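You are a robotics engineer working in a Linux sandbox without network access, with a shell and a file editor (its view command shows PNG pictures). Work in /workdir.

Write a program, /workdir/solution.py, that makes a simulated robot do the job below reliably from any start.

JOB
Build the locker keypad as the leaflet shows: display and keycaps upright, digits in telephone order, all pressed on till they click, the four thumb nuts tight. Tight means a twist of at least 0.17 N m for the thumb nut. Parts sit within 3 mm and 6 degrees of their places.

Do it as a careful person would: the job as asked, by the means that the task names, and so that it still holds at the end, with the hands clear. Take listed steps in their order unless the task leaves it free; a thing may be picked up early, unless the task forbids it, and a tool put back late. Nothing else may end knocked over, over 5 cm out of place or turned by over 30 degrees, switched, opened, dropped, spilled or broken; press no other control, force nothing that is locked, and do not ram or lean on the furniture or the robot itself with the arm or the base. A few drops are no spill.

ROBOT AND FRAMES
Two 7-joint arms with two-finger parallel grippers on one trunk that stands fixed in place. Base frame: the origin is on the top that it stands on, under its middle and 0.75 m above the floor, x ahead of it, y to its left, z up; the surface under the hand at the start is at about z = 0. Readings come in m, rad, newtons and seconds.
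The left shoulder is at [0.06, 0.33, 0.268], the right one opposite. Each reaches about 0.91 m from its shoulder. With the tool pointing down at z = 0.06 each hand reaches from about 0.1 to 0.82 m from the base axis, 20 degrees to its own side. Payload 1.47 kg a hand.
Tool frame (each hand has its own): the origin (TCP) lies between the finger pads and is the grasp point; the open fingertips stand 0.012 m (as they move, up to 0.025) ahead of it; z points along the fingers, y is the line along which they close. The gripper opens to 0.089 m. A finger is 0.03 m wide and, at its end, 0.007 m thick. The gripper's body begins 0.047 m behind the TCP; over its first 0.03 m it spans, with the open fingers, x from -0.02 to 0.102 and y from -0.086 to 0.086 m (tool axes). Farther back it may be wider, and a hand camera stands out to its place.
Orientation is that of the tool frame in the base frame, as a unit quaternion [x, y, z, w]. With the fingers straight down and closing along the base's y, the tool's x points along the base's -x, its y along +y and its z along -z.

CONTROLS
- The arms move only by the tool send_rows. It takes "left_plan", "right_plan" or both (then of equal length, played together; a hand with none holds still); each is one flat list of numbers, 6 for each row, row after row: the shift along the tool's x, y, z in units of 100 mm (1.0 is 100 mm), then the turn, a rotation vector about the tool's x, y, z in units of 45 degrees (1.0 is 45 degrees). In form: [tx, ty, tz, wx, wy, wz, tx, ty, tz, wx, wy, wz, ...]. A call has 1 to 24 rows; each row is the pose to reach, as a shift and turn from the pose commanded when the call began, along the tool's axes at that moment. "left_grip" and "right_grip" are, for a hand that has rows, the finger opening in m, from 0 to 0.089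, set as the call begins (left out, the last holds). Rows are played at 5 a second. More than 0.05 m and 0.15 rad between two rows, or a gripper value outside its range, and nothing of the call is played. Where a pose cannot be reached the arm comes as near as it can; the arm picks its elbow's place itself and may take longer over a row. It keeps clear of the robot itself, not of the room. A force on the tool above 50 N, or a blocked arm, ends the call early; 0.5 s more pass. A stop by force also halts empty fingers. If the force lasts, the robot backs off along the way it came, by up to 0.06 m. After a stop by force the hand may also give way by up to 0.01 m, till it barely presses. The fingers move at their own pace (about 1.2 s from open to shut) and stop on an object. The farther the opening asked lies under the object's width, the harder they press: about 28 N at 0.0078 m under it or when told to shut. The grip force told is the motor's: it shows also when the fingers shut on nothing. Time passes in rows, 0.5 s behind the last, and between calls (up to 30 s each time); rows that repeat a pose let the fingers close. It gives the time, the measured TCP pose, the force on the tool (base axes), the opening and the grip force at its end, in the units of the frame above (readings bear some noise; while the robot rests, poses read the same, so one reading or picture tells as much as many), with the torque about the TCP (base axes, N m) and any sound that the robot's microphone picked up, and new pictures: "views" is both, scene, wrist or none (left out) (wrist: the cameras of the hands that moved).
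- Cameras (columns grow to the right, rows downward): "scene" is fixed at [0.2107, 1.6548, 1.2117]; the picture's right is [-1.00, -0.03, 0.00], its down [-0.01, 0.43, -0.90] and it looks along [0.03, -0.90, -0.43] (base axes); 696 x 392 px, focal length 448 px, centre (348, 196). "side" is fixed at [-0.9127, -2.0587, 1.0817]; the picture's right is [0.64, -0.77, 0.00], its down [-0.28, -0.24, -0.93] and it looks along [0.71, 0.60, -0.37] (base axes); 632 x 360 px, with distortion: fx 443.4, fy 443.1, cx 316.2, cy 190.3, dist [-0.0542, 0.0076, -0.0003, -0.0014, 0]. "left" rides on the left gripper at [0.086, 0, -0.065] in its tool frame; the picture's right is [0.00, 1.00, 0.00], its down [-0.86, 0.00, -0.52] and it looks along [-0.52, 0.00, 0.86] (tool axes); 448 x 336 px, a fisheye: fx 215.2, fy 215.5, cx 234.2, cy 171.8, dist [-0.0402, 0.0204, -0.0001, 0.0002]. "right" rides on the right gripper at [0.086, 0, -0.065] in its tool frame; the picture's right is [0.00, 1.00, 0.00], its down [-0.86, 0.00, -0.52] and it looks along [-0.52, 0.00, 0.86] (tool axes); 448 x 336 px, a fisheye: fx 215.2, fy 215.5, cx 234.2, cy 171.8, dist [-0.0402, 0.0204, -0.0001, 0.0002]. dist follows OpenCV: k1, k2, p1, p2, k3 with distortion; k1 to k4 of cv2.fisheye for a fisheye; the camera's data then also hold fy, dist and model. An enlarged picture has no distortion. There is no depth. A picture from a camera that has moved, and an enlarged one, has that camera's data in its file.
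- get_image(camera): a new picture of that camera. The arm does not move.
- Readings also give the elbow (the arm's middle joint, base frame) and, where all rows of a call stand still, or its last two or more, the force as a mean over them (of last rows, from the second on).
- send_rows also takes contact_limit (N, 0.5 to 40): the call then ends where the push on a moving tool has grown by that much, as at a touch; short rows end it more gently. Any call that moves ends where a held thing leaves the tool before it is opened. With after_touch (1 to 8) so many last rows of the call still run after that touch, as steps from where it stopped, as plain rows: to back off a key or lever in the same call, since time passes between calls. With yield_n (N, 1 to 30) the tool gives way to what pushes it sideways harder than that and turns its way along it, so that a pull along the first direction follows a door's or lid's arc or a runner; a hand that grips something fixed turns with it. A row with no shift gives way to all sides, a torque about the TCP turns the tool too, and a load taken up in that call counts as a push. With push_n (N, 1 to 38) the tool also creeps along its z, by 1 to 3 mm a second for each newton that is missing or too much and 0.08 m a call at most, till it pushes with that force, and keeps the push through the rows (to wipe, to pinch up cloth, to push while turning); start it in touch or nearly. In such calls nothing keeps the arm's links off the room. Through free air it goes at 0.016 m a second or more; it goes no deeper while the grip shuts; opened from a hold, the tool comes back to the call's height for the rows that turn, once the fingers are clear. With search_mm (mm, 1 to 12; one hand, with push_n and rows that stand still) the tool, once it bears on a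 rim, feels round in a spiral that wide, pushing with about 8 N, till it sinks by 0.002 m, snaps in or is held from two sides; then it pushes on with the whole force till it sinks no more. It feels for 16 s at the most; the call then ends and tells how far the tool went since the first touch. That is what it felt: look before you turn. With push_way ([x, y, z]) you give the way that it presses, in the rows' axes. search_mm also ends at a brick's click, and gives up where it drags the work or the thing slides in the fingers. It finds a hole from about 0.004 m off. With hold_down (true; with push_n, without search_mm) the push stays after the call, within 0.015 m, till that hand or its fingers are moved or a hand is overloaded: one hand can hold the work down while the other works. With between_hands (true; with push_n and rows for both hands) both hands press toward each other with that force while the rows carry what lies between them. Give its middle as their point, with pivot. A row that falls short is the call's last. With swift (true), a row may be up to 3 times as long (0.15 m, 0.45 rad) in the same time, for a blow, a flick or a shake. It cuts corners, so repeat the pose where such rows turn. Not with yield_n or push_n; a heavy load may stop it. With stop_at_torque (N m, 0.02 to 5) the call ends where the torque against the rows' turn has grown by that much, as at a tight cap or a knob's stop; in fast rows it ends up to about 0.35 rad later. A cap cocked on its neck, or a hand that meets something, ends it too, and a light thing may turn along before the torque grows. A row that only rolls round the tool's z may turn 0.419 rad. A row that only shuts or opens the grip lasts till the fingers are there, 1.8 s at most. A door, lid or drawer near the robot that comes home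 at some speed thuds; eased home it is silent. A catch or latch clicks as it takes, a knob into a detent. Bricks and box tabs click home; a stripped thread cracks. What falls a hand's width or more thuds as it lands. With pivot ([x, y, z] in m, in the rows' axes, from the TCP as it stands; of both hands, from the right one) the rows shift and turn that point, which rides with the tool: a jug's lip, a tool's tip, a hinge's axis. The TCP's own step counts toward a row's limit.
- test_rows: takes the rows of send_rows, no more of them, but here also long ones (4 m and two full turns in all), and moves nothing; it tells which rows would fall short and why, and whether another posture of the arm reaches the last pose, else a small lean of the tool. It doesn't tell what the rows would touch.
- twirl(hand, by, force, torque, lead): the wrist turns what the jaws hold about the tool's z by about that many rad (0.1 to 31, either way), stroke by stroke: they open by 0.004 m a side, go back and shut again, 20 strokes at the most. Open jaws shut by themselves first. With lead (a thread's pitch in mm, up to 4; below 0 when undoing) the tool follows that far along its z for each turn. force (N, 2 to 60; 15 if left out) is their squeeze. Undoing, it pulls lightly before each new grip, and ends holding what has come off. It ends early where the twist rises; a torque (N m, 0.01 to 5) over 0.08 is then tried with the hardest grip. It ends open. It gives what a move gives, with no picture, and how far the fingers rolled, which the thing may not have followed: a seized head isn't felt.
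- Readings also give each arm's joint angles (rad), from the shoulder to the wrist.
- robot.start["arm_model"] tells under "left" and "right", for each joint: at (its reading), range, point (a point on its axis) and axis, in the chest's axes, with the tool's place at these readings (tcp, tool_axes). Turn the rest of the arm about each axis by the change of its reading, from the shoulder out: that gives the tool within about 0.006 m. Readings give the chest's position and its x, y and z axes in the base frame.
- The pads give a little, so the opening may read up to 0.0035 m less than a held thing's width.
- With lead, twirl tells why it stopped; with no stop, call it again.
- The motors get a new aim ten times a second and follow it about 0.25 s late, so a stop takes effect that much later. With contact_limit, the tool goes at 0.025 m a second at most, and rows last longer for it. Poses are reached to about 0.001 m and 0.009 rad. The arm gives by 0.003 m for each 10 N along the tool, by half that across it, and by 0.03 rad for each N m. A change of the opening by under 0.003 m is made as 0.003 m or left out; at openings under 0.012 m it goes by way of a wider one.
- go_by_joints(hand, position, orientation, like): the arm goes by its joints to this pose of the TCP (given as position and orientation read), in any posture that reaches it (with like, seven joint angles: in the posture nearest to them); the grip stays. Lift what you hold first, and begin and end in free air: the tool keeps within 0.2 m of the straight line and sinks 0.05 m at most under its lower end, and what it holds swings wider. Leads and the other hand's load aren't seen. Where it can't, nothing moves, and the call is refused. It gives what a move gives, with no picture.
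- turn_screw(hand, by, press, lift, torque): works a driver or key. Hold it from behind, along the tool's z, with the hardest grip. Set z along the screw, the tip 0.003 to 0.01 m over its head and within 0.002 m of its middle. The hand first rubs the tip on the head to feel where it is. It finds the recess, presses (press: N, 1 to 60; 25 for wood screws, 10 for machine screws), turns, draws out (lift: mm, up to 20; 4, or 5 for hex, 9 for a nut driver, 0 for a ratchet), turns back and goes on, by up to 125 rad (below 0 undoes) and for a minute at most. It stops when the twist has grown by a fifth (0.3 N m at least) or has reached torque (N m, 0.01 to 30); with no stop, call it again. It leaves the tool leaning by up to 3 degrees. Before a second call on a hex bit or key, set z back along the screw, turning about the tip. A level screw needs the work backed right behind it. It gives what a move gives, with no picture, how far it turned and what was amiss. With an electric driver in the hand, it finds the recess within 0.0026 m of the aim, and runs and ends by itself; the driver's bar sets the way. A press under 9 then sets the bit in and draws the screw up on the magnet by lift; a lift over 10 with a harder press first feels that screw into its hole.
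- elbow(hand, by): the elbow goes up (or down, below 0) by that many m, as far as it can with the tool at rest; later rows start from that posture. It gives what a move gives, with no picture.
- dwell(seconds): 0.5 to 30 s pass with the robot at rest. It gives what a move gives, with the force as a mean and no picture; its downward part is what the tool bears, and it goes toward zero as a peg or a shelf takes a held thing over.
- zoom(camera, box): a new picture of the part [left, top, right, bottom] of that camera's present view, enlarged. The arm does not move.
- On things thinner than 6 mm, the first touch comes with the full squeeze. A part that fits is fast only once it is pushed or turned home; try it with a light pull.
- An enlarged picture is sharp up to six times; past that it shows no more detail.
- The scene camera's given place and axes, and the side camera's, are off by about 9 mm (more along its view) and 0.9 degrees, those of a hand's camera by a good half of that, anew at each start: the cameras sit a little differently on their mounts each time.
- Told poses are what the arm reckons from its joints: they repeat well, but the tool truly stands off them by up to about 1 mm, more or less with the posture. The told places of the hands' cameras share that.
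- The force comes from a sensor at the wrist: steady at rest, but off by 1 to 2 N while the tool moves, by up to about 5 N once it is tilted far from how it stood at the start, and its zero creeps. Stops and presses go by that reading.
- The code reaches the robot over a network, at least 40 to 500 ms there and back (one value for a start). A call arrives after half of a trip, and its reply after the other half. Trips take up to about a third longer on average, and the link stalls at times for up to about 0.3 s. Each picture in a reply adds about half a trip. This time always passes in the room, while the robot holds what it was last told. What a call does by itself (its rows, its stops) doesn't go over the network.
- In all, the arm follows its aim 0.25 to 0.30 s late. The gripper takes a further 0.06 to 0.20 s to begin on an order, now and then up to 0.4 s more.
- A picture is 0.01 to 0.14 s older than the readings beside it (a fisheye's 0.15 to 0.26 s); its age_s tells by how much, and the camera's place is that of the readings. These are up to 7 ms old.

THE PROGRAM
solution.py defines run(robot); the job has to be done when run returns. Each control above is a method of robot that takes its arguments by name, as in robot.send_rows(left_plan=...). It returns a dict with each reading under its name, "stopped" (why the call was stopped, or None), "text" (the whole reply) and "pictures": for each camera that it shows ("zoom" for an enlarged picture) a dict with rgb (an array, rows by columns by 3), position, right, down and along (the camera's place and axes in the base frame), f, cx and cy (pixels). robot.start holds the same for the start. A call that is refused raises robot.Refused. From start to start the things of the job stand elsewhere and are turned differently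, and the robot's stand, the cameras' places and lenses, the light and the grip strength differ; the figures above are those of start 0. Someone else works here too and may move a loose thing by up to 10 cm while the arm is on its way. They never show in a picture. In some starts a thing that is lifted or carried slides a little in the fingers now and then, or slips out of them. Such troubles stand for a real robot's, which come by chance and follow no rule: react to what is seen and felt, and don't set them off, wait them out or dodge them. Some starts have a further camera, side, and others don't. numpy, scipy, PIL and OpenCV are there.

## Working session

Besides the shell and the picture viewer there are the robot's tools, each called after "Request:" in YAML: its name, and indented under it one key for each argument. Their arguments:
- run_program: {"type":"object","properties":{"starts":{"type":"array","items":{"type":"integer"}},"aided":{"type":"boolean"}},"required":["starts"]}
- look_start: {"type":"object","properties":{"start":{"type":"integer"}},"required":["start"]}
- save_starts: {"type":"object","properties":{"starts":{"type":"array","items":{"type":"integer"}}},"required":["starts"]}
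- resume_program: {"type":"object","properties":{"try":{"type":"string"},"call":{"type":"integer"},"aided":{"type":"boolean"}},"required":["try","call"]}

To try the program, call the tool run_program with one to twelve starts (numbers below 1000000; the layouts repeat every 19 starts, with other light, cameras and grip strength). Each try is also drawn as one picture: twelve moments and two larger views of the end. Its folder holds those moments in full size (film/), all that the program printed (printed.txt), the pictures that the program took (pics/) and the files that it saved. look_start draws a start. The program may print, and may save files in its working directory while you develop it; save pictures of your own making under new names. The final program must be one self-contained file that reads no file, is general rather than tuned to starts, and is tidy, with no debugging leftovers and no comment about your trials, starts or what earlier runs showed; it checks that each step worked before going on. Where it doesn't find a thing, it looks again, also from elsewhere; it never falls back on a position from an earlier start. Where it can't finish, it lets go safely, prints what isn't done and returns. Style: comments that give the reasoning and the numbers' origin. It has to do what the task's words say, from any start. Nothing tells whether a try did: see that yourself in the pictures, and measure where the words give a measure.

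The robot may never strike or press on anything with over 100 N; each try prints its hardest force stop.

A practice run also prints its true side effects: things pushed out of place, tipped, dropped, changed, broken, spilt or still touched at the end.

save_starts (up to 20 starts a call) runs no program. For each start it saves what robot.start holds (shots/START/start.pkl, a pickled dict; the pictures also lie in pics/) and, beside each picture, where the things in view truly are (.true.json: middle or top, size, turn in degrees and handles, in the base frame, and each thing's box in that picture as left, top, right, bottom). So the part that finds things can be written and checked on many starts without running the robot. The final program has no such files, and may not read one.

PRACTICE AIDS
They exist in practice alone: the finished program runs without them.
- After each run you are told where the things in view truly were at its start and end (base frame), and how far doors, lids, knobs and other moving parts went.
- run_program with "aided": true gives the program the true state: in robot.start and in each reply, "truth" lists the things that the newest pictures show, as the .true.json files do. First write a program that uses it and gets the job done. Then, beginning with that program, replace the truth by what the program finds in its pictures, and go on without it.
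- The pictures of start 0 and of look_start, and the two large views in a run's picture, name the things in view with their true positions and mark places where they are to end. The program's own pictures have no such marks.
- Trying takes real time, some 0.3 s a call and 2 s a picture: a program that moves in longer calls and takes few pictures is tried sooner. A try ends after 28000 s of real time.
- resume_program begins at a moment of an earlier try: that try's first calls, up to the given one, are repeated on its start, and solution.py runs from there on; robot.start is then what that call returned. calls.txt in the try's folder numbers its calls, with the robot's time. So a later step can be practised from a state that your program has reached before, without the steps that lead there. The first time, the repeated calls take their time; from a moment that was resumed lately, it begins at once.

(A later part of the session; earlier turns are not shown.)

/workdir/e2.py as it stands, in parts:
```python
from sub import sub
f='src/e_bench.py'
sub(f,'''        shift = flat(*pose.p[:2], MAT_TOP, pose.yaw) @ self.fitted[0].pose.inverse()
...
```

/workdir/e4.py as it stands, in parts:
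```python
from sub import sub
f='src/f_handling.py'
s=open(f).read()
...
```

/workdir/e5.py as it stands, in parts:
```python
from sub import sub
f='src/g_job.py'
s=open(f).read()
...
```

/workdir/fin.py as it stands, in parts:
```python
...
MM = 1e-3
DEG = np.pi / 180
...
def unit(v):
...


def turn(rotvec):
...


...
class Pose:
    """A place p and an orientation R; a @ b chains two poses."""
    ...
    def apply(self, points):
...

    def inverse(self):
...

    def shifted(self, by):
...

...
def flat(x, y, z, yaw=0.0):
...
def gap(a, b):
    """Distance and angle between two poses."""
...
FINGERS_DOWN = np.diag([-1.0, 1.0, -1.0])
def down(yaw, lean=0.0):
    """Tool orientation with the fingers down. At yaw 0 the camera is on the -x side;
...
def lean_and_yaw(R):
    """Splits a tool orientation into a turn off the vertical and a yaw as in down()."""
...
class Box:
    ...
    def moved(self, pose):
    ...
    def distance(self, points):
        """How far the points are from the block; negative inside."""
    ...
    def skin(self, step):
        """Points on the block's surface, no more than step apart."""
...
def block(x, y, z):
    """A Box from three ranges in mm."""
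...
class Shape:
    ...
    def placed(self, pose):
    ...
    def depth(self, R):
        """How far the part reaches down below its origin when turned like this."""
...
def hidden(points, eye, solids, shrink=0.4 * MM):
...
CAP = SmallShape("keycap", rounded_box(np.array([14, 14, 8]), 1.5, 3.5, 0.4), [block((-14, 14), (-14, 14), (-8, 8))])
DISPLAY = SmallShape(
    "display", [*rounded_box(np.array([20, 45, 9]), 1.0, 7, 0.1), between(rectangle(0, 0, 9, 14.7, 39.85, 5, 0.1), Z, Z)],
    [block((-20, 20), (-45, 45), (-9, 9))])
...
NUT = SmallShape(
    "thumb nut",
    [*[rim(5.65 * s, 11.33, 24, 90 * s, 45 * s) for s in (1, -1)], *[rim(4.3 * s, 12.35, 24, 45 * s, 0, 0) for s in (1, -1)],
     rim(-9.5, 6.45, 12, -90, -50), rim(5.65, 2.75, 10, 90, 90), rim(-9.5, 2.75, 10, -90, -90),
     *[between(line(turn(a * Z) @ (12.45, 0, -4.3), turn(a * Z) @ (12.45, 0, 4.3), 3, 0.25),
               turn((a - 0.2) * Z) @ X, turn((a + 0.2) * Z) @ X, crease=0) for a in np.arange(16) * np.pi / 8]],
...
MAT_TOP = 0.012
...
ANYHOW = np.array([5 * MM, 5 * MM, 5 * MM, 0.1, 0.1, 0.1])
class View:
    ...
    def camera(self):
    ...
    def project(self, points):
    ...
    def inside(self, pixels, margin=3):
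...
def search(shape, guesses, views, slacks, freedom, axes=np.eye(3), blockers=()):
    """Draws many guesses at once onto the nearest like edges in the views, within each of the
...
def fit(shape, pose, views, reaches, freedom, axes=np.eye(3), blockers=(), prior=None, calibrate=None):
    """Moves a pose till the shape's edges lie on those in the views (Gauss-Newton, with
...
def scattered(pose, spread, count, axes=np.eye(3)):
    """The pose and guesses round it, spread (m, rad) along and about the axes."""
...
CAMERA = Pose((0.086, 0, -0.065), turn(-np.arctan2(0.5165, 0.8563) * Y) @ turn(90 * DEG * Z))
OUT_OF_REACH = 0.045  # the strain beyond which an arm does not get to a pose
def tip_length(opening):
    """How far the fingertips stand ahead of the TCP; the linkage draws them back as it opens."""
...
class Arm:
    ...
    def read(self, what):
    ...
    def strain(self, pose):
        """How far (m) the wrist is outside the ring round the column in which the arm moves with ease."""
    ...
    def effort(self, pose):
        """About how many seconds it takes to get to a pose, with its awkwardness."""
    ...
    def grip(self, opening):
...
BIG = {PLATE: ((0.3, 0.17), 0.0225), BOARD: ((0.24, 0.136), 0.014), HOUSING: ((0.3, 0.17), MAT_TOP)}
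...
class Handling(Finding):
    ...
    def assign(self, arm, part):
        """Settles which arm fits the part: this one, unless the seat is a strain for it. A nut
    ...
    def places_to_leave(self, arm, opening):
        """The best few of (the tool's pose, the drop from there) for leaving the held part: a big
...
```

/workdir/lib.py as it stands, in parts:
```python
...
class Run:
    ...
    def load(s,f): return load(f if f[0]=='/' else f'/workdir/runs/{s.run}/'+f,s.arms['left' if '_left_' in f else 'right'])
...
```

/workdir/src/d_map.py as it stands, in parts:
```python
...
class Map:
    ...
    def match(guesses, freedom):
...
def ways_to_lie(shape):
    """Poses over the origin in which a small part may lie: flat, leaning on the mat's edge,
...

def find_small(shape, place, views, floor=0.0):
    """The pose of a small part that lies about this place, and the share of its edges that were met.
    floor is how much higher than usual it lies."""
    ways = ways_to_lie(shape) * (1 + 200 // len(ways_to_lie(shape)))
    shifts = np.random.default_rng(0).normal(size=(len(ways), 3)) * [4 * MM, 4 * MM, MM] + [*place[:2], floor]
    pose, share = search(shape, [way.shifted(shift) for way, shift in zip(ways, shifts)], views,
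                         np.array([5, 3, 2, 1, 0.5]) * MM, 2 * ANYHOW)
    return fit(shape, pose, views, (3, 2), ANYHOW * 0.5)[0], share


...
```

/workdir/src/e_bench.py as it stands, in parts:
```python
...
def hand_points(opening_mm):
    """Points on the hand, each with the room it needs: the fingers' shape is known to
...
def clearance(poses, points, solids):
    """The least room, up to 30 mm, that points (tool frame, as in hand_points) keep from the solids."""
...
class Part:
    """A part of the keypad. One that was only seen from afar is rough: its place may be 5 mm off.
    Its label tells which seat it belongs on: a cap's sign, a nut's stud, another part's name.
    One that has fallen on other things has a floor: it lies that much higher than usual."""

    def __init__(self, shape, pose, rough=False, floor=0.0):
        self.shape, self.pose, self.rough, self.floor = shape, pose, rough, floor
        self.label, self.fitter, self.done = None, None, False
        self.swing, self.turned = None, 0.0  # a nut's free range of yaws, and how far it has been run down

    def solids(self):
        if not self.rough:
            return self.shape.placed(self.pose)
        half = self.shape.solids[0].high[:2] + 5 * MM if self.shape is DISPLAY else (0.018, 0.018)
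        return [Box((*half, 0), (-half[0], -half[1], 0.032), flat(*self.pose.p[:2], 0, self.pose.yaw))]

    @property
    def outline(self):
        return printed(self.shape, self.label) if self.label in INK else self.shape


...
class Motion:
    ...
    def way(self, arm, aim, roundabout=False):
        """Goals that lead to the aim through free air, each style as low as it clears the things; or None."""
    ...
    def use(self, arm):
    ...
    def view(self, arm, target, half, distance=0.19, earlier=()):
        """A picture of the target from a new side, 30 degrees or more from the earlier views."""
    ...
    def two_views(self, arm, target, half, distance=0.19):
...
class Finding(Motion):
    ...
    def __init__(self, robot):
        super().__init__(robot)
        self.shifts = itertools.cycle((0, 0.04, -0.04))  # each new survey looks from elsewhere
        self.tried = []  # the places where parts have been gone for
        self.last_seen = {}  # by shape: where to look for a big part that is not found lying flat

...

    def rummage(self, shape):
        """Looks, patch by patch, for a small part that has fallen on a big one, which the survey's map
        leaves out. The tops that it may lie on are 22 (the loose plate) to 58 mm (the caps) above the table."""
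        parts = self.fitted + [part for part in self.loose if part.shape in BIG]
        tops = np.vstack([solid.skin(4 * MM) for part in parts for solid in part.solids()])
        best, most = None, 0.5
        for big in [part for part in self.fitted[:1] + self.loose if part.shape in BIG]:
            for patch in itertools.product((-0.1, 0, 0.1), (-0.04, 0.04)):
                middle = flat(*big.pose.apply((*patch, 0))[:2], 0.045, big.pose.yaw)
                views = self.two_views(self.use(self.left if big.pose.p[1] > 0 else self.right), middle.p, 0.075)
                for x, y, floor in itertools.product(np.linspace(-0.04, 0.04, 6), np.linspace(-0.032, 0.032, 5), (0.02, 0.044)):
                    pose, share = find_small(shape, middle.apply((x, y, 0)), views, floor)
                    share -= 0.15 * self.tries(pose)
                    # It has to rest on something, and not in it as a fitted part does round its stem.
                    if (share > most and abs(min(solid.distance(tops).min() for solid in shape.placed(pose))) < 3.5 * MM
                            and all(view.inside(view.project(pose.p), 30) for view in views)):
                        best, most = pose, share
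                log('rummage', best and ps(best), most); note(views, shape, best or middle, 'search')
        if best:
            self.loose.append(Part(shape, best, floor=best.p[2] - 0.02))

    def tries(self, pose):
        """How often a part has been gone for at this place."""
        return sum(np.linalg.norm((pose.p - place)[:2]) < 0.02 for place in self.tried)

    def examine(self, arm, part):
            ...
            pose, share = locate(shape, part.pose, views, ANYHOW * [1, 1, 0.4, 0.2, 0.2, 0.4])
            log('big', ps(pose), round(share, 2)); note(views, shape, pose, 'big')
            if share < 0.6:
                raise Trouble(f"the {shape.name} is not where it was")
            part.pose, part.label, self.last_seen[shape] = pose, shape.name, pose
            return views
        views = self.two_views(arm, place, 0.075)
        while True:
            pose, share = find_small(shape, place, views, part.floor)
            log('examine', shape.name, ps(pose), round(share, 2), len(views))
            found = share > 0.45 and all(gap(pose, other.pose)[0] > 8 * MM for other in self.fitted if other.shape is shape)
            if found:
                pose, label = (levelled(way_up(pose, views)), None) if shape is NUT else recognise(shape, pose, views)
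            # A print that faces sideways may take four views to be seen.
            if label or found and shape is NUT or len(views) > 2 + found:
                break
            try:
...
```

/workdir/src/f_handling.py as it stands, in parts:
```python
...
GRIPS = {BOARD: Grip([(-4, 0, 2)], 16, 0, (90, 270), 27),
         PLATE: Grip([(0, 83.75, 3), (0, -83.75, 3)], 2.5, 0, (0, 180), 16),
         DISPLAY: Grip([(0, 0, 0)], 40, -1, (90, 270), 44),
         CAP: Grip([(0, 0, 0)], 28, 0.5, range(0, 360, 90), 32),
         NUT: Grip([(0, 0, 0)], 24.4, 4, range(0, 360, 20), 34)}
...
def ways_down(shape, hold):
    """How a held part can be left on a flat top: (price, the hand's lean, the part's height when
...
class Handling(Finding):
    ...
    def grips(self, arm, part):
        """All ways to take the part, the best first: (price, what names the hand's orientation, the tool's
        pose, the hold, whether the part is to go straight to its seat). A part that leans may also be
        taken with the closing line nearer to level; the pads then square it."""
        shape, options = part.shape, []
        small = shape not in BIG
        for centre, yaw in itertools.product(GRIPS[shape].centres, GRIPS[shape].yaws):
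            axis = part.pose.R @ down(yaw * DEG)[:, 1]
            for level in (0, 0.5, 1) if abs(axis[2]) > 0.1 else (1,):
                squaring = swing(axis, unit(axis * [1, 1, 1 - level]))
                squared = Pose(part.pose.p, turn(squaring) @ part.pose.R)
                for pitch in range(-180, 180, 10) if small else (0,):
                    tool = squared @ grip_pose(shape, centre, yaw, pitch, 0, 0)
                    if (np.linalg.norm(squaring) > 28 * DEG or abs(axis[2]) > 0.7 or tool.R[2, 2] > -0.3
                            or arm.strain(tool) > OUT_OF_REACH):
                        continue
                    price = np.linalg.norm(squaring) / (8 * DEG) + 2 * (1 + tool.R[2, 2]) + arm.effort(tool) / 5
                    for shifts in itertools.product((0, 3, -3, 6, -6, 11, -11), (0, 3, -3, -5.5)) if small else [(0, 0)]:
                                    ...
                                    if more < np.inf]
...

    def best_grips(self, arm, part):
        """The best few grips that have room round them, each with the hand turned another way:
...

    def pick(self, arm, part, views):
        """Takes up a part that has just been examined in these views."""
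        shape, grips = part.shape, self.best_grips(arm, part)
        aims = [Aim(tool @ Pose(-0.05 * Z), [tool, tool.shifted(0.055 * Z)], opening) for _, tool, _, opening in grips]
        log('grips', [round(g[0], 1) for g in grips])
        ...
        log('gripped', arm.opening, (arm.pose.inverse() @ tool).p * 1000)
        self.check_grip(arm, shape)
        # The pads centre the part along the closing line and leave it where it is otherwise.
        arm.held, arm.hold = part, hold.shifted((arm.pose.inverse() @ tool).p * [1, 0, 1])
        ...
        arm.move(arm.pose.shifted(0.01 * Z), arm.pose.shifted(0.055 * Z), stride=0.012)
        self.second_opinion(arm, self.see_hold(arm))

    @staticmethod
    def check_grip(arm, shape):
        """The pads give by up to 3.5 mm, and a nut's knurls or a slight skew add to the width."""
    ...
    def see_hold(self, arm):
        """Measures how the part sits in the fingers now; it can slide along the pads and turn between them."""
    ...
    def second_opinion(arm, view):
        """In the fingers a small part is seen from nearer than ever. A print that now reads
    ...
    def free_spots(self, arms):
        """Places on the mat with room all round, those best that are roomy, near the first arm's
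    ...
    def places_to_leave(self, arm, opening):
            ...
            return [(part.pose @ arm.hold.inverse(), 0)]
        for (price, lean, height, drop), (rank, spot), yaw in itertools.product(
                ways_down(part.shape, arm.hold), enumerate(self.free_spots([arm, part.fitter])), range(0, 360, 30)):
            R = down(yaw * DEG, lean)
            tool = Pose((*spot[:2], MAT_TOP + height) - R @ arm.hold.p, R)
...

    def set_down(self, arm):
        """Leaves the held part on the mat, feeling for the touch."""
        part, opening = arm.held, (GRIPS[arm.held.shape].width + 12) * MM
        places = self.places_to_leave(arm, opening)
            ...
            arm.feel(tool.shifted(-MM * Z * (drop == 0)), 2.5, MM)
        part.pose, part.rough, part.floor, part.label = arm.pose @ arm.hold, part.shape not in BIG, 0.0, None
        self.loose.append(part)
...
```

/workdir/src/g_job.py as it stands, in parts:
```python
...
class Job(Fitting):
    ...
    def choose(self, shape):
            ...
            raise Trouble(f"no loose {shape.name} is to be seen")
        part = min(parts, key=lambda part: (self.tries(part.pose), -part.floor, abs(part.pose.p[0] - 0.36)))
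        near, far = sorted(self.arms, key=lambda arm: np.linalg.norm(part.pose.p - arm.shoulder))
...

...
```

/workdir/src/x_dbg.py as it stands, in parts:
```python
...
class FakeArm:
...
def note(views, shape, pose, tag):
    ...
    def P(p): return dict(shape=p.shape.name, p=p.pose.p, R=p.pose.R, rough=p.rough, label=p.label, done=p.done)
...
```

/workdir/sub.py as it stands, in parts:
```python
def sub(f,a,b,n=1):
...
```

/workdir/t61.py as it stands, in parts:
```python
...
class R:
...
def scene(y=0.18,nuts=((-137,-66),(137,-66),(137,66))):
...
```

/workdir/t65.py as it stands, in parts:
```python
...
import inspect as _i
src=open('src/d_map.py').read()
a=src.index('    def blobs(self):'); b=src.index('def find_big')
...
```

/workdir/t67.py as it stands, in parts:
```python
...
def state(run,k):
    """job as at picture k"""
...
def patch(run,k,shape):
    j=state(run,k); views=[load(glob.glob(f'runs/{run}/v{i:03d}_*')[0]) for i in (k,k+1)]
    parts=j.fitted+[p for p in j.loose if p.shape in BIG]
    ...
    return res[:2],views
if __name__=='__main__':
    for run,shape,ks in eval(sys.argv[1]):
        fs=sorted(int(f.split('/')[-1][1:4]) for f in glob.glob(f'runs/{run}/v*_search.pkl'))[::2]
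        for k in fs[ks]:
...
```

```bash
cd /workdir && cat > t69.py <<'EOF'
from lib import *
from t67 import state
def find_fallen2(shape, place, views, count=400):
    tilt = 0.45 if shape is DISPLAY else 1.3
    guesses = scattered(Pose(place), (4 * MM, 4 * MM, 6 * MM, tilt, tilt, 0), count)
    pose, met = search(shape, [guess @ flat(0, 0, 0, yaw) for yaw, guess in enumerate(guesses)], views, np.array([5, 3, 2, 1, 0.5]) * MM, 2 * ANYHOW)
    pose, f2 = fit(shape, pose, views, (3, 2), ANYHOW * 0.5)
    return pose, met*f2
def patch(run,k,shape,N):
    j=state(run,k); views=[load(glob.glob(f'runs/{run}/v{i:03d}_*')[0]) for i in (k,k+1)]
    parts=j.fitted+[p for p in j.loose if p.shape in BIG]
    solids=[s for p in parts for s in p.solids()]
    tops=np.vstack([s.skin(4*MM) for s in solids])
    A=0;b=0
    for v in views:
        d=unit(v.camera.R@np.r_[(np.array([223.5,223.5])-v.centre)/v.f,1]); P=np.eye(3)-np.outer(d,d); A=A+P; b=b+P@v.camera.p
    mid=np.linalg.solve(A,b); mid=flat(*mid[:2],0,j.fitted[0].pose.yaw); out=[]
    def ok(pose):
        touch=min(min(s.distance(tops).min() for s in shape.placed(pose)),pose.p[2]-shape.depth(pose.R)-MAT_TOP)
        twin=min([gap(pose,o.pose)[0] for o in j.fitted+j.loose if o.shape is shape]+[1])
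        return abs(touch)<3.5*MM and twin>8*MM and all(v.inside(v.project(pose.p),30) for v in views)
    for x,y in itertools.product(np.linspace(-.04,.04,6),np.linspace(-.048,.048,7)):
        place=mid.apply((x,y,0)); place[2]=tops[np.linalg.norm((tops-place)[:,:2],axis=1)<0.008,2].max(initial=MAT_TOP)+7*MM
        pose,s=find_fallen2(shape,place,views,N)
        if ok(pose): out.append((s,pose))
    out.sort(key=lambda o:-o[0]); res=[]
    for s,pose in out[:3]:
        p2,s2=find_fallen2(shape,pose.p,views,2000)
        res.append('%.2f (%.0f %.0f %.0f t%.0f) -> %.2f (%.0f %.0f %.0f t%.0f) %d'%(s,*pose.p*1000,pose.tilt/DEG,s2,*p2.p*1000,p2.tilt/DEG,ok(p2)))
    return res,mid
if __name__=='__main__':
    for run,shape,ks,N in eval(sys.argv[1]):
        fs=sorted(int(f.split('/')[-1][1:4]) for f in glob.glob(f'runs/{run}/v*_search.pkl'))[::2]
        for k in [fs[i] for i in ks]:
            t=time.time(); res,mid=patch(run,k,shape,N)
            print(run[-7:],k,shape.name[:4],(mid.p[:2]*1000).round(),' | '.join(res),'%.0fs'%(time.time()-t),flush=True)
EOF
export OMP_NUM_THREADS=1 OPENBLAS_NUM_THREADS=1
(python3 t69.py "[('039_start99',DISPLAY,[2,3,4,5,14,15,16,17,26,27,28,29],400)]" > /tmp/a.txt 2>&1 &
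python3 t69.py "[('037_start63',DISPLAY,range(4),400),('037_start74',DISPLAY,range(4),400),('037_start67',DISPLAY,range(4),400)]" > /tmp/b.txt 2>&1; wait); cat /tmp/a.txt /tmp/b.txt
```

```text
start99 35 disp [336. 126.] 0.24 (322 96 49 t24) -> 0.43 (323 98 56 t93) 1 | 0.21 (388 96 49 t24) -> 0.32 (378 98 57 t94) 1 | 0.21 (344 96 49 t24) -> 0.35 (349 98 57 t93) 1 14s
start99 37 disp [336. 206.] 0.25 (320 181 65 t47) -> 0.27 (321 178 63 t64) 1 | 0.25 (306 192 65 t65) -> 0.19 (310 191 61 t65) 0 | 0.18 (364 190 66 t18) -> 0.23 (368 185 65 t6) 1 12s
start99 39 disp [466. 151.] 0.22 (489 119 66 t28) -> 0.39 (499 122 59 t79) 0 | 0.18 (466 180 46 t47) -> 0.24 (465 176 49 t50) 1 12s
start99 41 disp [436. 206.] 0.26 (388 189 54 t47) -> 0.83 (386 189 46 t47) 1 | 0.23 (459 192 45 t12) -> 0.19 (459 190 47 t29) 1 | 0.17 (454 175 42 t37) -> 0.25 (454 175 38 t37) 0 13s
start99 67 disp [369. 147.] 0.29 (362 128 50 t70) -> 0.44 (361 125 51 t83) 1 | 0.24 (410 180 57 t7) -> 0.25 (408 176 65 t3) 0 13s
start99 69 disp [336. 206.] 0.26 (321 180 64 t46) -> 0.23 (321 178 72 t48) 1 | 0.17 (364 190 65 t18) -> 0.25 (369 190 66 t15) 1 | 0.15 (364 181 66 t12) -> 0.27 (367 184 67 t2) 0 20s
start99 71 disp [436. 126.] 0.41 (456 97 57 t100) -> 0.30 (459 99 58 t93) 1 | 0.28 (399 96 50 t25) -> 0.40 (401 99 57 t93) 1 | 0.22 (459 159 45 t6) -> 0.23 (458 159 47 t13) 1 21s
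start99 73 disp [436. 206.] 0.28 (388 189 54 t47) -> 0.80 (386 189 46 t47) 1 | 0.12 (386 217 65 t35) -> 0.21 (381 218 72 t48) 1 17s
start99 99 disp [369. 147.] 0.23 (410 179 57 t7) -> 0.34 (419 175 47 t75) 0 16s
start99 101 disp [371. 231.] 0.35 (411 189 60 t17) -> 0.30 (409 192 57 t5) 1 | 0.29 (394 234 77 t80) -> 0.40 (400 236 82 t82) 1 | 0.18 (389 188 58 t3) -> 0.41 (387 188 56 t41) 1 21s
start99 103 disp [436. 126.] 0.33 (399 96 51 t25) -> 0.41 (401 99 58 t93) 1 | 0.28 (456 97 56 t98) -> 0.33 (458 99 59 t93) 1 | 0.25 (459 159 46 t6) -> 0.25 (458 159 46 t10) 1 20s
start99 105 disp [436. 206.] 0.25 (386 190 52 t33) -> 0.61 (386 189 46 t47) 1 | 0.19 (459 174 44 t4) -> 0.26 (464 181 52 t49) 1 | 0.13 (455 209 40 t21) -> 0.16 (455 207 35 t11) 0 19s
start63 52 disp [ 296. -111.] 0.13 (326 -78 46 t59) -> 0.18 (326 -87 52 t81) 0 | 0.13 (270 -62 62 t20) -> 0.20 (265 -55 71 t1) 0 13s
start63 54 disp [455.  -4.] 0.13 (441 25 61 t75) -> 0.20 (443 26 56 t75) 1 | 0.12 (434 -44 44 t20) -> 0.17 (443 -44 43 t21) 1 13s
start63 56 disp [301. 192.] 0.10 (284 175 44 t58) -> 0.15 (297 175 44 t57) 0 12s
start63 58 disp [467.  88.] 0.20 (404 97 80 t76) -> 0.29 (395 95 60 t67) 1 | 0.14 (482 73 41 t95) -> 0.32 (495 66 12 t111) 0 | 0.14 (453 75 55 t100) -> 0.17 (458 77 60 t79) 0 13s
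start74 31 disp [309. 109.]  10s
start74 33 disp [411.  26.] 0.20 (374 49 50 t69) -> 0.23 (375 46 55 t75) 0 | 0.17 (398 23 45 t77) -> 0.22 (396 23 45 t77) 1 | 0.16 (374 51 51 t64) -> 0.22 (373 50 43 t74) 0 17s
start74 35 disp [268. 317.] 0.05 (295 319 47 t43) -> 0.13 (296 320 57 t82) 0 16s
start74 37 disp [449. 255.] 0.18 (428 225 62 t102) -> 0.14 (409 234 80 t89) 0 15s
start67 42 disp [297. -54.] 0.20 (269 -52 70 t50) -> 0.33 (266 -51 58 t52) 0 | 0.15 (315 -19 68 t64) -> 0.17 (311 -18 75 t61) 1 | 0.12 (302 -0 45 t72) -> 0.25 (302 -2 46 t99) 1 20s
start67 44 disp [458.  48.] 0.19 (446 70 57 t104) -> 0.37 (450 56 40 t76) 0 | 0.19 (447 70 57 t104) -> 0.37 (446 55 46 t76) 0 | 0.12 (448 70 56 t104) -> 0.38 (450 56 40 t76) 0 19s
start67 46 disp [316. 247.] 0.27 (351 283 67 t70) -> 0.45 (342 271 109 t72) 0 | 0.24 (350 283 68 t71) -> 0.50 (346 271 109 t72) 0 | 0.20 (358 270 48 t57) -> 0.40 (368 280 48 t75) 1 21s
start67 48 disp [422. 160.] 0.69 (382 178 31 t1) -> 0.71 (382 178 31 t1) 1 | 0.27 (468 141 54 t87) -> 0.35 (475 142 67 t87) 1 | 0.22 (408 121 36 t88) -> 0.25 (408 138 43 t86) 0 20s
```

```bash
cd /workdir && cat sub.py && cat > ed1.py <<'EOF'
from sub import sub
M,B,H,J='src/d_map.py','src/e_bench.py','src/f_handling.py','src/g_job.py'
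sub(M,'''def find_small(shape, place, views, floor=0.0):
    """The pose of a small part that lies about this place, and the share of its edges that were met.
    floor is how much higher than usual it lies."""
    ways = ways_to_lie(shape) * (1 + 200 // len(ways_to_lie(shape)))
    shifts = np.random.default_rng(0).normal(size=(len(ways), 3)) * [4 * MM, 4 * MM, MM] + [*place[:2], floor]
    pose, share = search(shape, [way.shifted(shift) for way, shift in zip(ways, shifts)], views,
                         np.array([5, 3, 2, 1, 0.5]) * MM, 2 * ANYHOW)
    return fit(shape, pose, views, (3, 2), ANYHOW * 0.5)[0], share
''','''def match_small(shape, guesses, views):
    """The pose that the best guess leads to, and the shares of its edges met in the search and in the close fit."""
    near, met = search(shape, guesses, views, np.array([5, 3, 2, 1, 0.5]) * MM, 2 * ANYHOW)
    pose, found = fit(shape, near, views, (3, 2), ANYHOW * 0.5)
    return pose, met, found


def find_small(shape, place, views):
    """The pose of a small part that lies in the open about this place, and the share of its edges that were met."""
    ways = ways_to_lie(shape) * (1 + 200 // len(ways_to_lie(shape)))
    shifts = np.random.default_rng(0).normal(size=(len(ways), 3)) * [4 * MM, 4 * MM, MM] + [*place[:2], 0]
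    return match_small(shape, [way.shifted(shift) for way, shift in zip(ways, shifts)], views)[:2]


def find_fallen(shape, place, views, count=2000):
    """The same for one that lies anyhow among other things, with its middle about this place. Their
    edges are met by chance too, but seldom closely, so the two shares are multiplied."""
    tilt = 0.45 if shape is DISPLAY else 1.3  # the display is too wide to tumble far
    guesses = scattered(Pose(place), (4 * MM, 4 * MM, 6 * MM, tilt, tilt, 0), count)
    pose, met, found = match_small(shape, [guess @ flat(0, 0, 0, yaw) for yaw, guess in enumerate(guesses)], views)
    return pose, met * found
''')
sub(B,'''    One that has fallen on other things has a floor: it lies that much higher than usual."""

    def __init__(self, shape, pose, rough=False, floor=0.0):
        self.shape, self.pose, self.rough, self.floor = shape, pose, rough, floor
''','''    A fallen one lies on or against a big part."""

    def __init__(self, shape, pose, rough=False, fallen=False):
        self.shape, self.pose, self.rough, self.fallen = shape, pose, rough, fallen
''')
sub(B,'''  # by shape: where to look for a big part that is not found lying flat''','''  # by shape: where to look for a part that is not found lying in the open''')
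s=open(B).read()
a,b=s.index('    def rummage(self, shape):'),s.index('    def tries(self, pose):')
s=s[:a]+'''    def search_patch(self, shape, patch):
        """The best match, and its merit, for a small part that lies on a patch of about 0.1 m square."""
        views = self.two_views(self.use(self.left if patch.p[1] > 0 else self.right), patch.p + 0.045 * Z, 0.075)
        solids = [solid for part in self.fitted + self.loose if not part.rough for solid in part.solids()]
        tops = np.vstack([solid.skin(4 * MM) for solid in solids + [block((-80, 80), (-80, 80), (0, 12)).moved(patch)]])
        tops = tops[np.linalg.norm(tops - patch.p, axis=1) < 0.15]

        def merit(pose, share):
            # It has to rest on something, and not in it as a fitted part does round its stem.
            rests = abs(min(solid.distance(tops).min() for solid in shape.placed(pose))) < 3.5 * MM
            new = all(gap(pose, part.pose)[0] > 0.015 for part in self.loose if part.shape is shape)
            return pose, share * (rests and new and all(view.inside(view.project(pose.p), 30) for view in views))

        matches = []
        for x, y in itertools.product(np.linspace(-0.04, 0.04, 6), np.linspace(-0.048, 0.048, 7)):
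            place = patch.apply((x, y, 0))
            top = tops[np.linalg.norm((tops - place)[:, :2], axis=1) < 8 * MM, 2].max()
            matches.append(merit(*find_fallen(shape, place + (top + 7 * MM) * Z, views, 400)))
        best = sorted(matches, key=lambda match: match[1])[-3:]
        note(views, shape, best[-1][0], 'search')
        return max(best + [merit(*find_fallen(shape, pose.p, views)) for pose, _ in best], key=lambda match: match[1])

    def rummage(self, shape):
        """Looks for a small part that has fallen on or against a big one, which the survey's map
        leaves out: patch by patch, beginning where it was lost. Clutter has a merit of up to 0.44."""
        lost = self.last_seen.get(shape, self.fitted[0].pose)
        patches = [flat(*big.pose.apply((x, y, 0))[:2], 0, big.pose.yaw) for big in self.fitted[:1] + self.loose if big.shape in BIG
                   for x in (-0.135, -0.045, 0.045, 0.135) for y in (-0.055, 0.055)]
        best, most = None, 0.44
        for patch in sorted(patches, key=lambda patch: gap(patch, lost)[0]):
            with contextlib.suppress(NoWay):
                pose, merit = self.search_patch(shape, patch)
                log('rummage', ps(patch), ps(pose), round(merit, 2))
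                if merit > most:
                    best, most = pose, merit
            if most > 0.52:
                break
        if best:
            self.loose.append(Part(shape, best, fallen=True))

'''+s[b:]
open(B,'w').write(s)
sub(B,"pose, share = find_small(shape, place, views, part.floor)","pose, share = (find_fallen if part.fallen else find_small)(shape, place, views)")
sub(J,"(self.tries(part.pose), -part.floor, abs","(self.tries(part.pose), not part.fallen, abs")
sub(H,"part.pose, part.rough, part.floor, part.label = arm.pose @ arm.hold, part.shape not in BIG, 0.0, None","part.pose, part.rough, part.fallen, part.label = arm.pose @ arm.hold, part.shape not in BIG, False, None")
sub(H,"abs(axis[2]) > 0.7 or","abs(axis[2]) > 0.8 or")
sub(H,'''    def pick(self, arm, part, views):
        """Takes up a part that has just been examined in these views."""
        shape, grips = part.shape, self.best_grips(arm, part)
''','''    def rough_grips(self, arm, part):
        """The same for a small part that lies too cramped for a square grip: it is taken from above,
        across whatever width it shows. The pads will turn it, so they need room to close further."""
        corners = np.vstack([solid.corners for solid in part.shape.placed(part.pose)]) - part.pose.p
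        others = [solid for solid in self.solids(part) if solid.distance(part.pose.p) < 0.35]
        grips = []
        for yaw, lean in itertools.product(range(0, 360, 15), (0, -20, 20)):
            R = down(yaw * DEG, lean * DEG)
            width = round(2 * abs(corners @ R[:, 1]).max() / MM)
            points, options = np.vstack([hand_points(width + 8), hand_points(width - 6)]), []
            for offset, depth in itertools.product((0, 6, -6, 11, -11), (5, 1, -2)) if width < 70 else ():
                tool = Pose(part.pose.p - R @ (offset * MM, 0, tip_length(width * MM) - depth * MM), R)
                room = clearance([tool, tool @ Pose(-0.02 * Z)], points, others)
                if room > MM and arm.strain(tool) < OUT_OF_REACH:
                    unseen = hidden(part.pose.p, tool.apply(CAMERA.p - 0.05 * Z), others)
                    price = abs(offset) / 6 - depth / 3 + abs(lean) / 20 + max(3.5 - room / MM, 0) + 5 * unseen
                    options.append((price + arm.effort(tool) / 5, tool, tool.inverse() @ part.pose, (width + 8) * MM))
            grips += sorted(options, key=lambda grip: grip[0])[:1]
        return sorted(grips, key=lambda grip: grip[0])[:8]

    def pick(self, arm, part, views):
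        """Takes up a part that has just been examined in these views. After a rough grip it is left
        without a label, so that it is set down in the open and examined anew."""
        shape, grips = part.shape, self.best_grips(arm, part)
        rough = not grips and shape not in BIG
        if rough:
            grips, part.label = self.rough_grips(arm, part), None
            log('ROUGH')
''')
sub(H,'''        self.check_grip(arm, shape)
        # The pads centre''','''        if not rough or arm.opening < 8 * MM:
            self.check_grip(arm, shape)
        # The pads centre''')
sub(H,'''        self.second_opinion(arm, self.see_hold(arm))
''','''        if not rough:
            self.second_opinion(arm, self.see_hold(arm))
''')
sub(H,'''        for (price, lean, height, drop), (rank, spot), yaw in itertools.product(
                ways_down(part.shape, arm.hold), enumerate(self.free_spots([arm, part.fitter])), range(0, 360, 30)):
''','''        lowest = max(part.shape.depth(FINGERS_DOWN @ arm.hold.R), tip_length(arm.opening) - arm.hold.p[2] + 2 * MM)
        ways = ways_down(part.shape, arm.hold) or [(0, 0, lowest, 0)]
        for (price, lean, height, drop), (rank, spot), yaw in itertools.product(
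                ways, enumerate(self.free_spots([arm, part.fitter])), range(0, 360, 30)):
''')
sub(H,"part, opening = arm.held, (GRIPS[arm.held.shape].width + 12) * MM","part, opening = arm.held, max(GRIPS[arm.held.shape].width * MM, arm.opening) + 12 * MM")
EOF
python3 ed1.py && grep -n "floor" src/[a-w]_*.py | grep -v FLOORS | cut -c1-160; sed -n '/def recognise/,$p' src/c_wprints.py; sed -n '/def way_up/,/^def /p' src/c_wprints.py | head -5
```

```text
def sub(f,a,b,n=1):
    f='/workdir/'+f
    s=open(f).read(); assert a in s,(f,a); open(f,'w').write(s.replace(a,b) if n==0 else s.replace(a,b,n))
src/d_map.py:145:    return [Pose((0, 0, floor + shape.depth(R)), R) for R in turns for floor in (0, 0.012)]
src/e_bench.py:64:    def solids(self, without=None, floors=True):
src/f_handling.py:265:        room = np.min([solid.distance(spots) for solid in self.solids(floors=False)], 0)
src/f_handling.py:288:        points, solids = self.load(arm, opening), self.solids(floors=False)
def recognise(shape, pose, views):
    """The exact pose of a cap or the display and its label. Where no print is seen the label
    is None, and the large face that is best seen is taken for the underside."""
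    upright, label, correlation = read_print(shape, pose, views)
    log('   read', label, round(correlation, 2), ps(upright))
    if correlation > (0.5 if shape is CAP else 0.25):
        upright, share = locate(printed(shape, label), upright, views, ANYHOW * [0.4, 0.4, 0.4, 2, 2, 0.5])
        again = read_print(shape, upright, views)
        log('   again', again[1], round(again[2], 2), round(share, 2), ps(upright))
        # The right print correlates by 0.85 or more (the display's, only sketched, by 0.6).
        if share > 0.75 and again[1] == label and again[2] > (0.72 if shape is CAP else 0.3):
            return again[:2]
    facing = max((unit(view.camera.p - pose.p) @ pose.R[:, 2] for view in views), key=abs)
    return pose @ Pose(R=turn(np.pi * X * (facing > 0))), None


def way_up(pose, views):
    """A nut's exact pose. Its disc looks the same from both sides, but the mouth of its dark
    hole lies 4 mm farther out on the side of the boss, which a slanting view shows."""
    def merit(pose, share):
        for view in views:
            facing = unit(view.camera.p - pose.p) @ pose.R[:, 2]
            rings = np.array([circle(0, 0, 5.5 if facing > 0 else -9.5, radius, 16)[:, :3] for radius in (1.8, 3.8)])
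            hole, face = view.sample(view.project(pose.apply(rings)), view.tints)[..., 2].mean(1)
            share += abs(facing) * (face - hole) / len(views)
        return share

    both = [fit(NUT, pose @ Pose(R=turn(over * X)), views, (3, 2), ANYHOW * 0.3) for over in (0, np.pi)]
    log('   way up', [round(merit(*b), 2) for b in both], [round(b[1], 2) for b in both])
    return max(both, key=lambda found: merit(*found))[0]


def levelled(pose):
    """A nut's tilt is seen only to some 2 degrees, and at rest it has none or over 30."""
    upright = np.sign(pose.R[2, 2]) * Z
    return Pose(pose.p, turn(swing(pose.R[:, 2], upright)) @ pose.R) if abs(pose.R[2, 2]) > np.cos(15 * DEG) else pose
def way_up(pose, views):
    """A nut's exact pose. Its disc looks the same from both sides, but the mouth of its dark
    hole lies 4 mm farther out on the side of the boss, which a slanting view shows."""
    def merit(pose, share):
        for view in views:
```

```bash
cd /workdir && cat > t70.py <<'EOF'
from t61 import *
j=scene(); rng=np.random.default_rng(1)
def settle(shape,R,x,side):
    """on the mat, pushed against the housing's long wall"""
    c=np.vstack([s.corners for s in shape.placed(Pose(R=R))])
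    wall=j.fitted[0].pose.p[1]+side*0.085
    return Pose((x,wall-(c[:,1].min() if side>0 else c[:,1].max()),MAT_TOP-c[:,2].min()),R)
for shape,name,Rs in [(NUT,'rim',[turn(a*DEG*Z)@turn(90*DEG*X) for a in (0,20,45,70,90,135,160,180)]),
                      (NUT,'lean',[turn(a*DEG*Z)@turn(40*DEG*X) for a in (0,60,120,180)]),
                      (CAP,'flat',[turn(a*DEG*Z) for a in (0,10,20,30,45)]),
                      (CAP,'side',[turn(a*DEG*Z)@turn(90*DEG*X) for a in (0,20,45,70,90)])]:
    for k,R_ in enumerate(Rs):
        p=Part(shape,settle(shape,R_,0.3,-1)); j.loose=[p]; p.label='5' if shape is CAP else None
        j.assign(j.left,p); t=time.time(); g=j.best_grips(j.left,p); t1=time.time(); r=j.rough_grips(j.left,p)
        s=''
        if r:
            arm=j.left; arm.held=p; arm.hold=r[0][2]; j.loose=[]; arm.readings['left_opening']=r[0][3]-.01
            s=len(j.places_to_leave(arm,r[0][3])); arm.held=None; arm.hold=Pose()
        print(shape.name,name,k,'square',[round(x[0]) for x in g[:3]],'rough',[round(x[0],1) for x in r[:4]],hs(r[0][2]) if r else '',r and (round(r[0][3]*1000),round(lean_and_yaw(r[0][1].R)[1]/DEG)),s,'%.1f %.1f'%(t1-t,time.time()-t1))
EOF
python3 t70.py
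```

```text
Still running in the background as job /tmp/bash_jobs.1000/d20307bd2e2a (pid 13677).
```

```bash
cat /tmp/bash_jobs.1000/d20307bd2e2a/stdout /tmp/bash_jobs.1000/d20307bd2e2a/stderr; top -bn1 | head -12
```

```text
top - 21:04:25 up 15:13,  0 users,  load average: 1.01, 1.03, 1.22
Tasks: 82 total, 2 running, 80 sleep, 0 d-sleep, 0 stopped, 0 zombie
%Cpu(s): 52.3 us,  2.3 sy,  0.0 ni, 43.2 id,  2.3 wa,  0.0 hi,  0.0 si,  0.0 st 
MiB Mem :   3984.7 total,   3543.7 free,    409.9 used,    310.3 buff/cache     
MiB Swap:      0.0 total,      0.0 free,      0.0 used.   3574.9 avail Mem 

  PID USER      PR  NI    VIRT    RES    SHR S  %CPU  %MEM     TIME+ COMMAND
13680 agent     20   0  482316  93108  44276 R  98.0   2.3   9:44.89 python3.13
  434 root      20   0   22052  16492   5652 S   4.9   0.4  10:51.95 python3.13
    1 root      10 -10   65412  13196   9144 S   0.0   0.3   3:58.13 process_a+
    2 root      20   0       0      0      0 S   0.0   0.0   0:00.03 kthreadd
    3 root      20   0       0      0      0 S   0.0   0.0   0:00.00 pool_work+
```

```bash
cd /workdir; kill -- -$(cat /tmp/bash_jobs.1000/d20307bd2e2a/pid); export OMP_NUM_THREADS=1; timeout 200 python3 -u t70.py
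```

```text
 stud (-137, 66) right [ 94.03 314.03]
thumb nut rim 0 square [13, 13, 13] rough [np.float64(1.7), np.float64(4.0), np.float64(5.0), np.float64(7.7)] (-11.0 0.0 19.6 | p 90.0 r -0.0) (31, 90) 8 17.3 19.5
 stud (-137, 66) right [ 94.03 314.03]
thumb nut rim 1 square [] rough [np.float64(0.7), np.float64(3.9), np.float64(4.8), np.float64(5.7)] (-11.0 0.0 19.6 | p 90.0 r -20.0) (33, 90) 8 97.5 20.4
 stud (-137, 66) right [ 94.03 314.03]
```

```bash
cd /workdir; export OMP_NUM_THREADS=1; sed -e 's/g=j.best_grips(j.left,p)/g=[]/' -e 's/for k,R_ in enumerate(Rs):/for k,R_ in list(enumerate(Rs))[int(sys.argv[1])::2]:/' t70.py > t71.py; (timeout 500 python3 -u t71.py 0 > /tmp/a.txt 2>&1 & timeout 500 python3 -u t71.py 1 > /tmp/b.txt 2>&1; wait); cat /tmp/a.txt /tmp/b.txt | grep -v stud | sed 's/np.float64//g' | sort
```

```text
keycap flat 0 square [] rough [(1.2), (3.1), (4.1), (5.0)] (-11.0 0.0 19.6 | p 0.0 r 0.0) (36, 90) 8 0.0 24.7
keycap flat 1 square [] rough [(0.7), (1.6), (3.0), (4.0)] (-6.0 0.0 19.3 | p 0.0 r 0.0) (40, 90) 8 0.0 25.1
keycap flat 2 square [] rough [(0.8), (1.6), (2.2), (3.2)] (-6.0 0.0 19.0 | p 0.0 r 0.0) (44, 90) 8 0.0 25.2
keycap flat 3 square [] rough [(0.8), (1.6), (2.2), (3.2)] (-6.0 0.0 18.8 | p 0.0 r 0.0) (46, 90) 8 0.0 22.3
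keycap flat 4 square [] rough [(0.6), (1.5), (2.2), (3.2)] (0.0 0.0 18.7 | p 0.0 r 0.0) (48, 90) 8 0.0 25.3
keycap side 0 square [] rough [(3.0), (3.2), (4.0), (9.2)] (-11.0 0.0 23.6 | p 70.0 r -0.0) (36, 90) 8 0.0 22.6
keycap side 1 square [] rough [(0.7), (2.3), (3.3), (4.7)] (-11.0 0.0 19.3 | p 90.0 r -20.0) (40, 90) 8 0.0 22.4
keycap side 2 square [] rough [(-0.1), (1.9), (2.2), (3.0)] (-6.0 0.0 19.4 | p 90.0 r -45.0) (39, 90) 8 0.0 20.4
keycap side 3 square [] rough [(-0.1), (1.7), (2.2), (3.0)] (-6.0 0.0 19.6 | p 90.0 r -70.0) (33, 90) 8 0.0 22.0
keycap side 4 square [] rough [(0.7), (2.2), (2.8), (3.0)] (-11.0 0.0 19.7 | p 0.0 r -90.0) (24, 90) 8 0.0 17.6
thumb nut lean 0 square [] rough [(0.7), (2.4), (3.4), (4.3)] (-11.0 0.0 19.6 | p 40.0 r -0.0) (31, 90) 8 0.0 23.6
thumb nut lean 1 square [] rough [(0.7), (2.4), (3.4), (4.0)] (-11.0 0.0 19.6 | p 22.8 r -33.8) (34, 90) 8 0.0 24.8
thumb nut lean 2 square [] rough [(0.7), (2.4), (3.4), (4.0)] (-11.0 0.0 19.6 | p -22.8 r -33.8) (34, 90) 8 0.0 24.9
thumb nut lean 3 square [] rough [(0.7), (2.4), (3.4), (4.3)] (-11.0 0.0 19.6 | p -40.0 r 0.0) (31, 90) 8 0.0 24.0
thumb nut rim 0 square [] rough [(1.7), (4.0), (5.0), (7.7)] (-11.0 0.0 19.6 | p 90.0 r -0.0) (31, 90) 8 0.0 22.2
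thumb nut rim 1 square [] rough [(0.7), (3.9), (4.8), (5.7)] (-11.0 0.0 19.6 | p 90.0 r -20.0) (33, 90) 8 0.0 23.3
thumb nut rim 2 square [] rough [(0.7), (2.6), (3.6), (4.1)] (-11.0 0.0 19.6 | p 90.0 r -45.0) (32, 90) 8 0.0 25.1
thumb nut rim 3 square [] rough [(0.7), (2.4), (3.3), (4.0)] (-11.0 0.0 19.6 | p 90.0 r -70.0) (29, 90) 8 0.0 24.7
thumb nut rim 4 square [] rough [(0.7), (3.0), (4.0), (4.5)] (-11.0 0.0 19.7 | p 0.0 r -90.0) (27, 90) 8 0.0 25.4
thumb nut rim 5 square [] rough [(0.7), (2.6), (3.6), (4.2)] (-11.0 0.0 19.6 | p -90.0 r -45.0) (32, 90) 8 0.0 25.5
thumb nut rim 6 square [] rough [(2.3), (4.0), (5.0), (8.3)] (-11.0 0.0 19.6 | p -90.0 r -20.0) (33, 90) 8 0.0 24.4
thumb nut rim 7 square [] rough [(5.3), (11.3)] (-11.0 0.0 26.6 | p -110.0 r 0.0) (31, 90) 8 0.0 24.8
```

```bash
cd /workdir; python3 - <<'EOF'
from sub import sub
H='src/f_handling.py'
sub(H,"(0, -20, 20)):\n            R = down","(0, -15, 15)):\n            R = down")
sub(H,"price = abs(offset) / 6 - depth / 3 + abs(lean) / 20 +","price = (abs(offset) - depth) / 3 + abs(lean) / 30 +")
EOF
export OMP_NUM_THREADS=1; (timeout 560 python3 -u t71.py 0 > /tmp/a.txt 2>&1 & timeout 560 python3 -u t71.py 1 > /tmp/b.txt 2>&1; wait); cat /tmp/a.txt /tmp/b.txt | grep -v stud | sed 's/np.float64//g' | sort | cut -c1-130
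```

```text
keycap flat 0 square [] rough [(2.4), (3.7), (4.7), (4.9)] (-6.0 0.0 19.6 | p 0.0 r 0.0) (36, 90) 8 0.0 16.0
keycap flat 1 square [] rough [(1.7), (2.8), (3.4), (3.8)] (-6.0 0.0 19.3 | p 0.0 r 0.0) (40, 90) 8 0.0 16.8
keycap flat 2 square [] rough [(1.5), (1.8), (2.5), (3.4)] (0.0 0.0 23.0 | p -15.0 r 0.0) (44, 90) 8 0.0 17.0
keycap flat 3 square [] rough [(1.2), (1.5), (2.5), (3.1)] (0.0 0.0 18.8 | p 0.0 r 0.0) (46, 90) 8 0.0 15.0
keycap flat 4 square [] rough [(0.6), (1.5), (2.5), (2.5)] (0.0 0.0 18.7 | p 0.0 r 0.0) (48, 90) 8 0.0 18.3
keycap side 0 square [] rough [(4.1), (5.0), (10.1), (11.0)] (-11.0 0.0 19.6 | p 75.0 r -0.0) (36, 90) 8 0.0 16.2
keycap side 1 square [] rough [(2.5), (2.6), (3.6), (6.1)] (-11.0 0.0 19.3 | p 90.0 r -20.0) (40, 90) 8 0.0 19.4
keycap side 2 square [] rough [(0.9), (1.4), (2.3), (3.8)] (-6.0 0.0 19.4 | p 90.0 r -45.0) (39, 90) 8 0.0 15.9
keycap side 3 square [] rough [(0.9), (1.4), (2.3), (3.5)] (-6.0 0.0 19.6 | p 90.0 r -70.0) (33, 90) 8 0.0 15.0
keycap side 4 square [] rough [(1.4), (2.3), (2.4), (4.1)] (-6.0 0.0 19.7 | p -15.0 r -90.0) (24, 90) 8 0.0 12.7
thumb nut lean 0 square [] rough [(2.5), (3.0), (3.9), (5.7)] (-11.0 0.0 19.6 | p 40.0 r -0.0) (31, 90) 8 0.0 21.6
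thumb nut lean 1 square [] rough [(2.5), (2.7), (3.7), (4.4)] (-11.0 0.0 19.6 | p 22.8 r -33.8) (34, 90) 8 0.0 21.6
thumb nut lean 2 square [] rough [(2.5), (2.7), (3.7), (4.4)] (-11.0 0.0 19.6 | p -22.8 r -33.8) (34, 90) 8 0.0 21.9
thumb nut lean 3 square [] rough [(2.5), (3.0), (3.9), (5.7)] (-11.0 0.0 19.6 | p -40.0 r 0.0) (31, 90) 8 0.0 20.8
thumb nut rim 0 square [] rough [(3.5), (4.4), (9.5), (10.3)] (-11.0 0.0 19.6 | p 90.0 r -0.0) (31, 90) 8 0.0 20.1
thumb nut rim 1 square [] rough [(2.5), (4.4), (5.3), (7.4)] (-11.0 0.0 19.6 | p 90.0 r -20.0) (33, 90) 8 0.0 18.2
thumb nut rim 2 square [] rough [(2.5), (3.3), (4.3), (5.4)] (-11.0 0.0 19.6 | p 90.0 r -45.0) (32, 90) 8 0.0 17.9
thumb nut rim 3 square [] rough [(2.5), (2.7), (3.7), (4.6)] (-11.0 0.0 19.6 | p 90.0 r -70.0) (29, 90) 8 0.0 18.2
thumb nut rim 4 square [] rough [(2.5), (3.7), (4.6), (5.8)] (-11.0 0.0 19.7 | p 0.0 r -90.0) (27, 90) 8 0.0 21.1
thumb nut rim 5 square [] rough [(2.5), (3.3), (4.3), (5.6)] (-11.0 0.0 19.6 | p -90.0 r -45.0) (32, 90) 8 0.0 18.8
thumb nut rim 6 square [] rough [(4.1), (4.4), (10.1), (10.3)] (-11.0 0.0 19.6 | p -90.0 r -20.0) (33, 90) 8 0.0 20.0
thumb nut rim 7 square [] rough [(6.7), (12.7)] (-11.0 0.0 23.6 | p -105.0 r 0.0) (31, 90) 8 0.0 24.4
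```

```bash
cd /workdir; python3 - <<'EOF'
from sub import sub
H='src/f_handling.py'
sub(H,"price = (abs(offset) - depth) / 3 + abs(lean) / 30 +","price = (offset / 5) ** 2 - depth / 3 + abs(lean) / 30 +")
EOF
cat replay.py; ls runs/041_start126 | head; grep -n -i "left the tool" runs/041_start126/calls.txt | cut -c1-200; wc -l runs/041_start126/calls.txt; sed -n '1,3p' runs/041_start126/calls.txt | cut -c1-200
```

```text
"""offline: recover mounts and mat of a final-build run from its pictures"""
from lib import *
from t61 import R
def zs(run): return sorted(glob.glob(f'/workdir/runs/{run}/pics/*_zoom.png'),key=lambda f:int(f.split('/')[-1].split('_')[0]))
def recal(run):
    f=f'/workdir/runs/{run}/recal.pkl'
    j=Job(R(5)); Z_=zs(run); L,Rr=fake(),fake(); L.name,Rr.name='left','right'
    if os.path.exists(f):
        d=pickle.load(open(f,'rb')); L.mount,Rr.mount,j.mat=[Pose(*x) for x in d]; return j,L,Rr
    j.mat=find_mat([pic(z,L) for z in Z_[:4]])
    right=[pic(z,Rr) for z in Z_[4:8]]; left=[pic(z,L) for z in Z_[8:12]]
    pose=j.find(PLATE,left,j.chart(left,[])).pose
    rest=Z_[12:]; n=0
    def at(z,p):
        d=json.load(open(z[:-4]+'.json')); return abs(np.linalg.norm(np.array(d['position'])-p)-0.28)<0.012
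    while at(rest[n],pose.p) and n<5: n+=1
    calibrate(L,PLATE,pose,BIG[PLATE][1],[pic(z,L) for z in rest[:n]],left); rest=rest[n:]; n=0
    pose=j.find(BOARD,right,j.chart(right,[])).pose
    while at(rest[n],pose.p) and n<5: n+=1
    calibrate(Rr,BOARD,pose,BIG[BOARD][1],[pic(z,Rr) for z in rest[:n]],right)
    j.mat=find_mat(left)
    pickle.dump([(x.p,x.R) for x in (L.mount,Rr.mount,j.mat)],open(f,'wb'))
    return j,L,Rr
calls.txt
film
film.png
pics
printed.txt
recal.pkl
solution.py
578 runs/041_start126/calls.txt
1 0.2 s test_rows
2 4.2 s send_rows
3 4.3 s zoom
```

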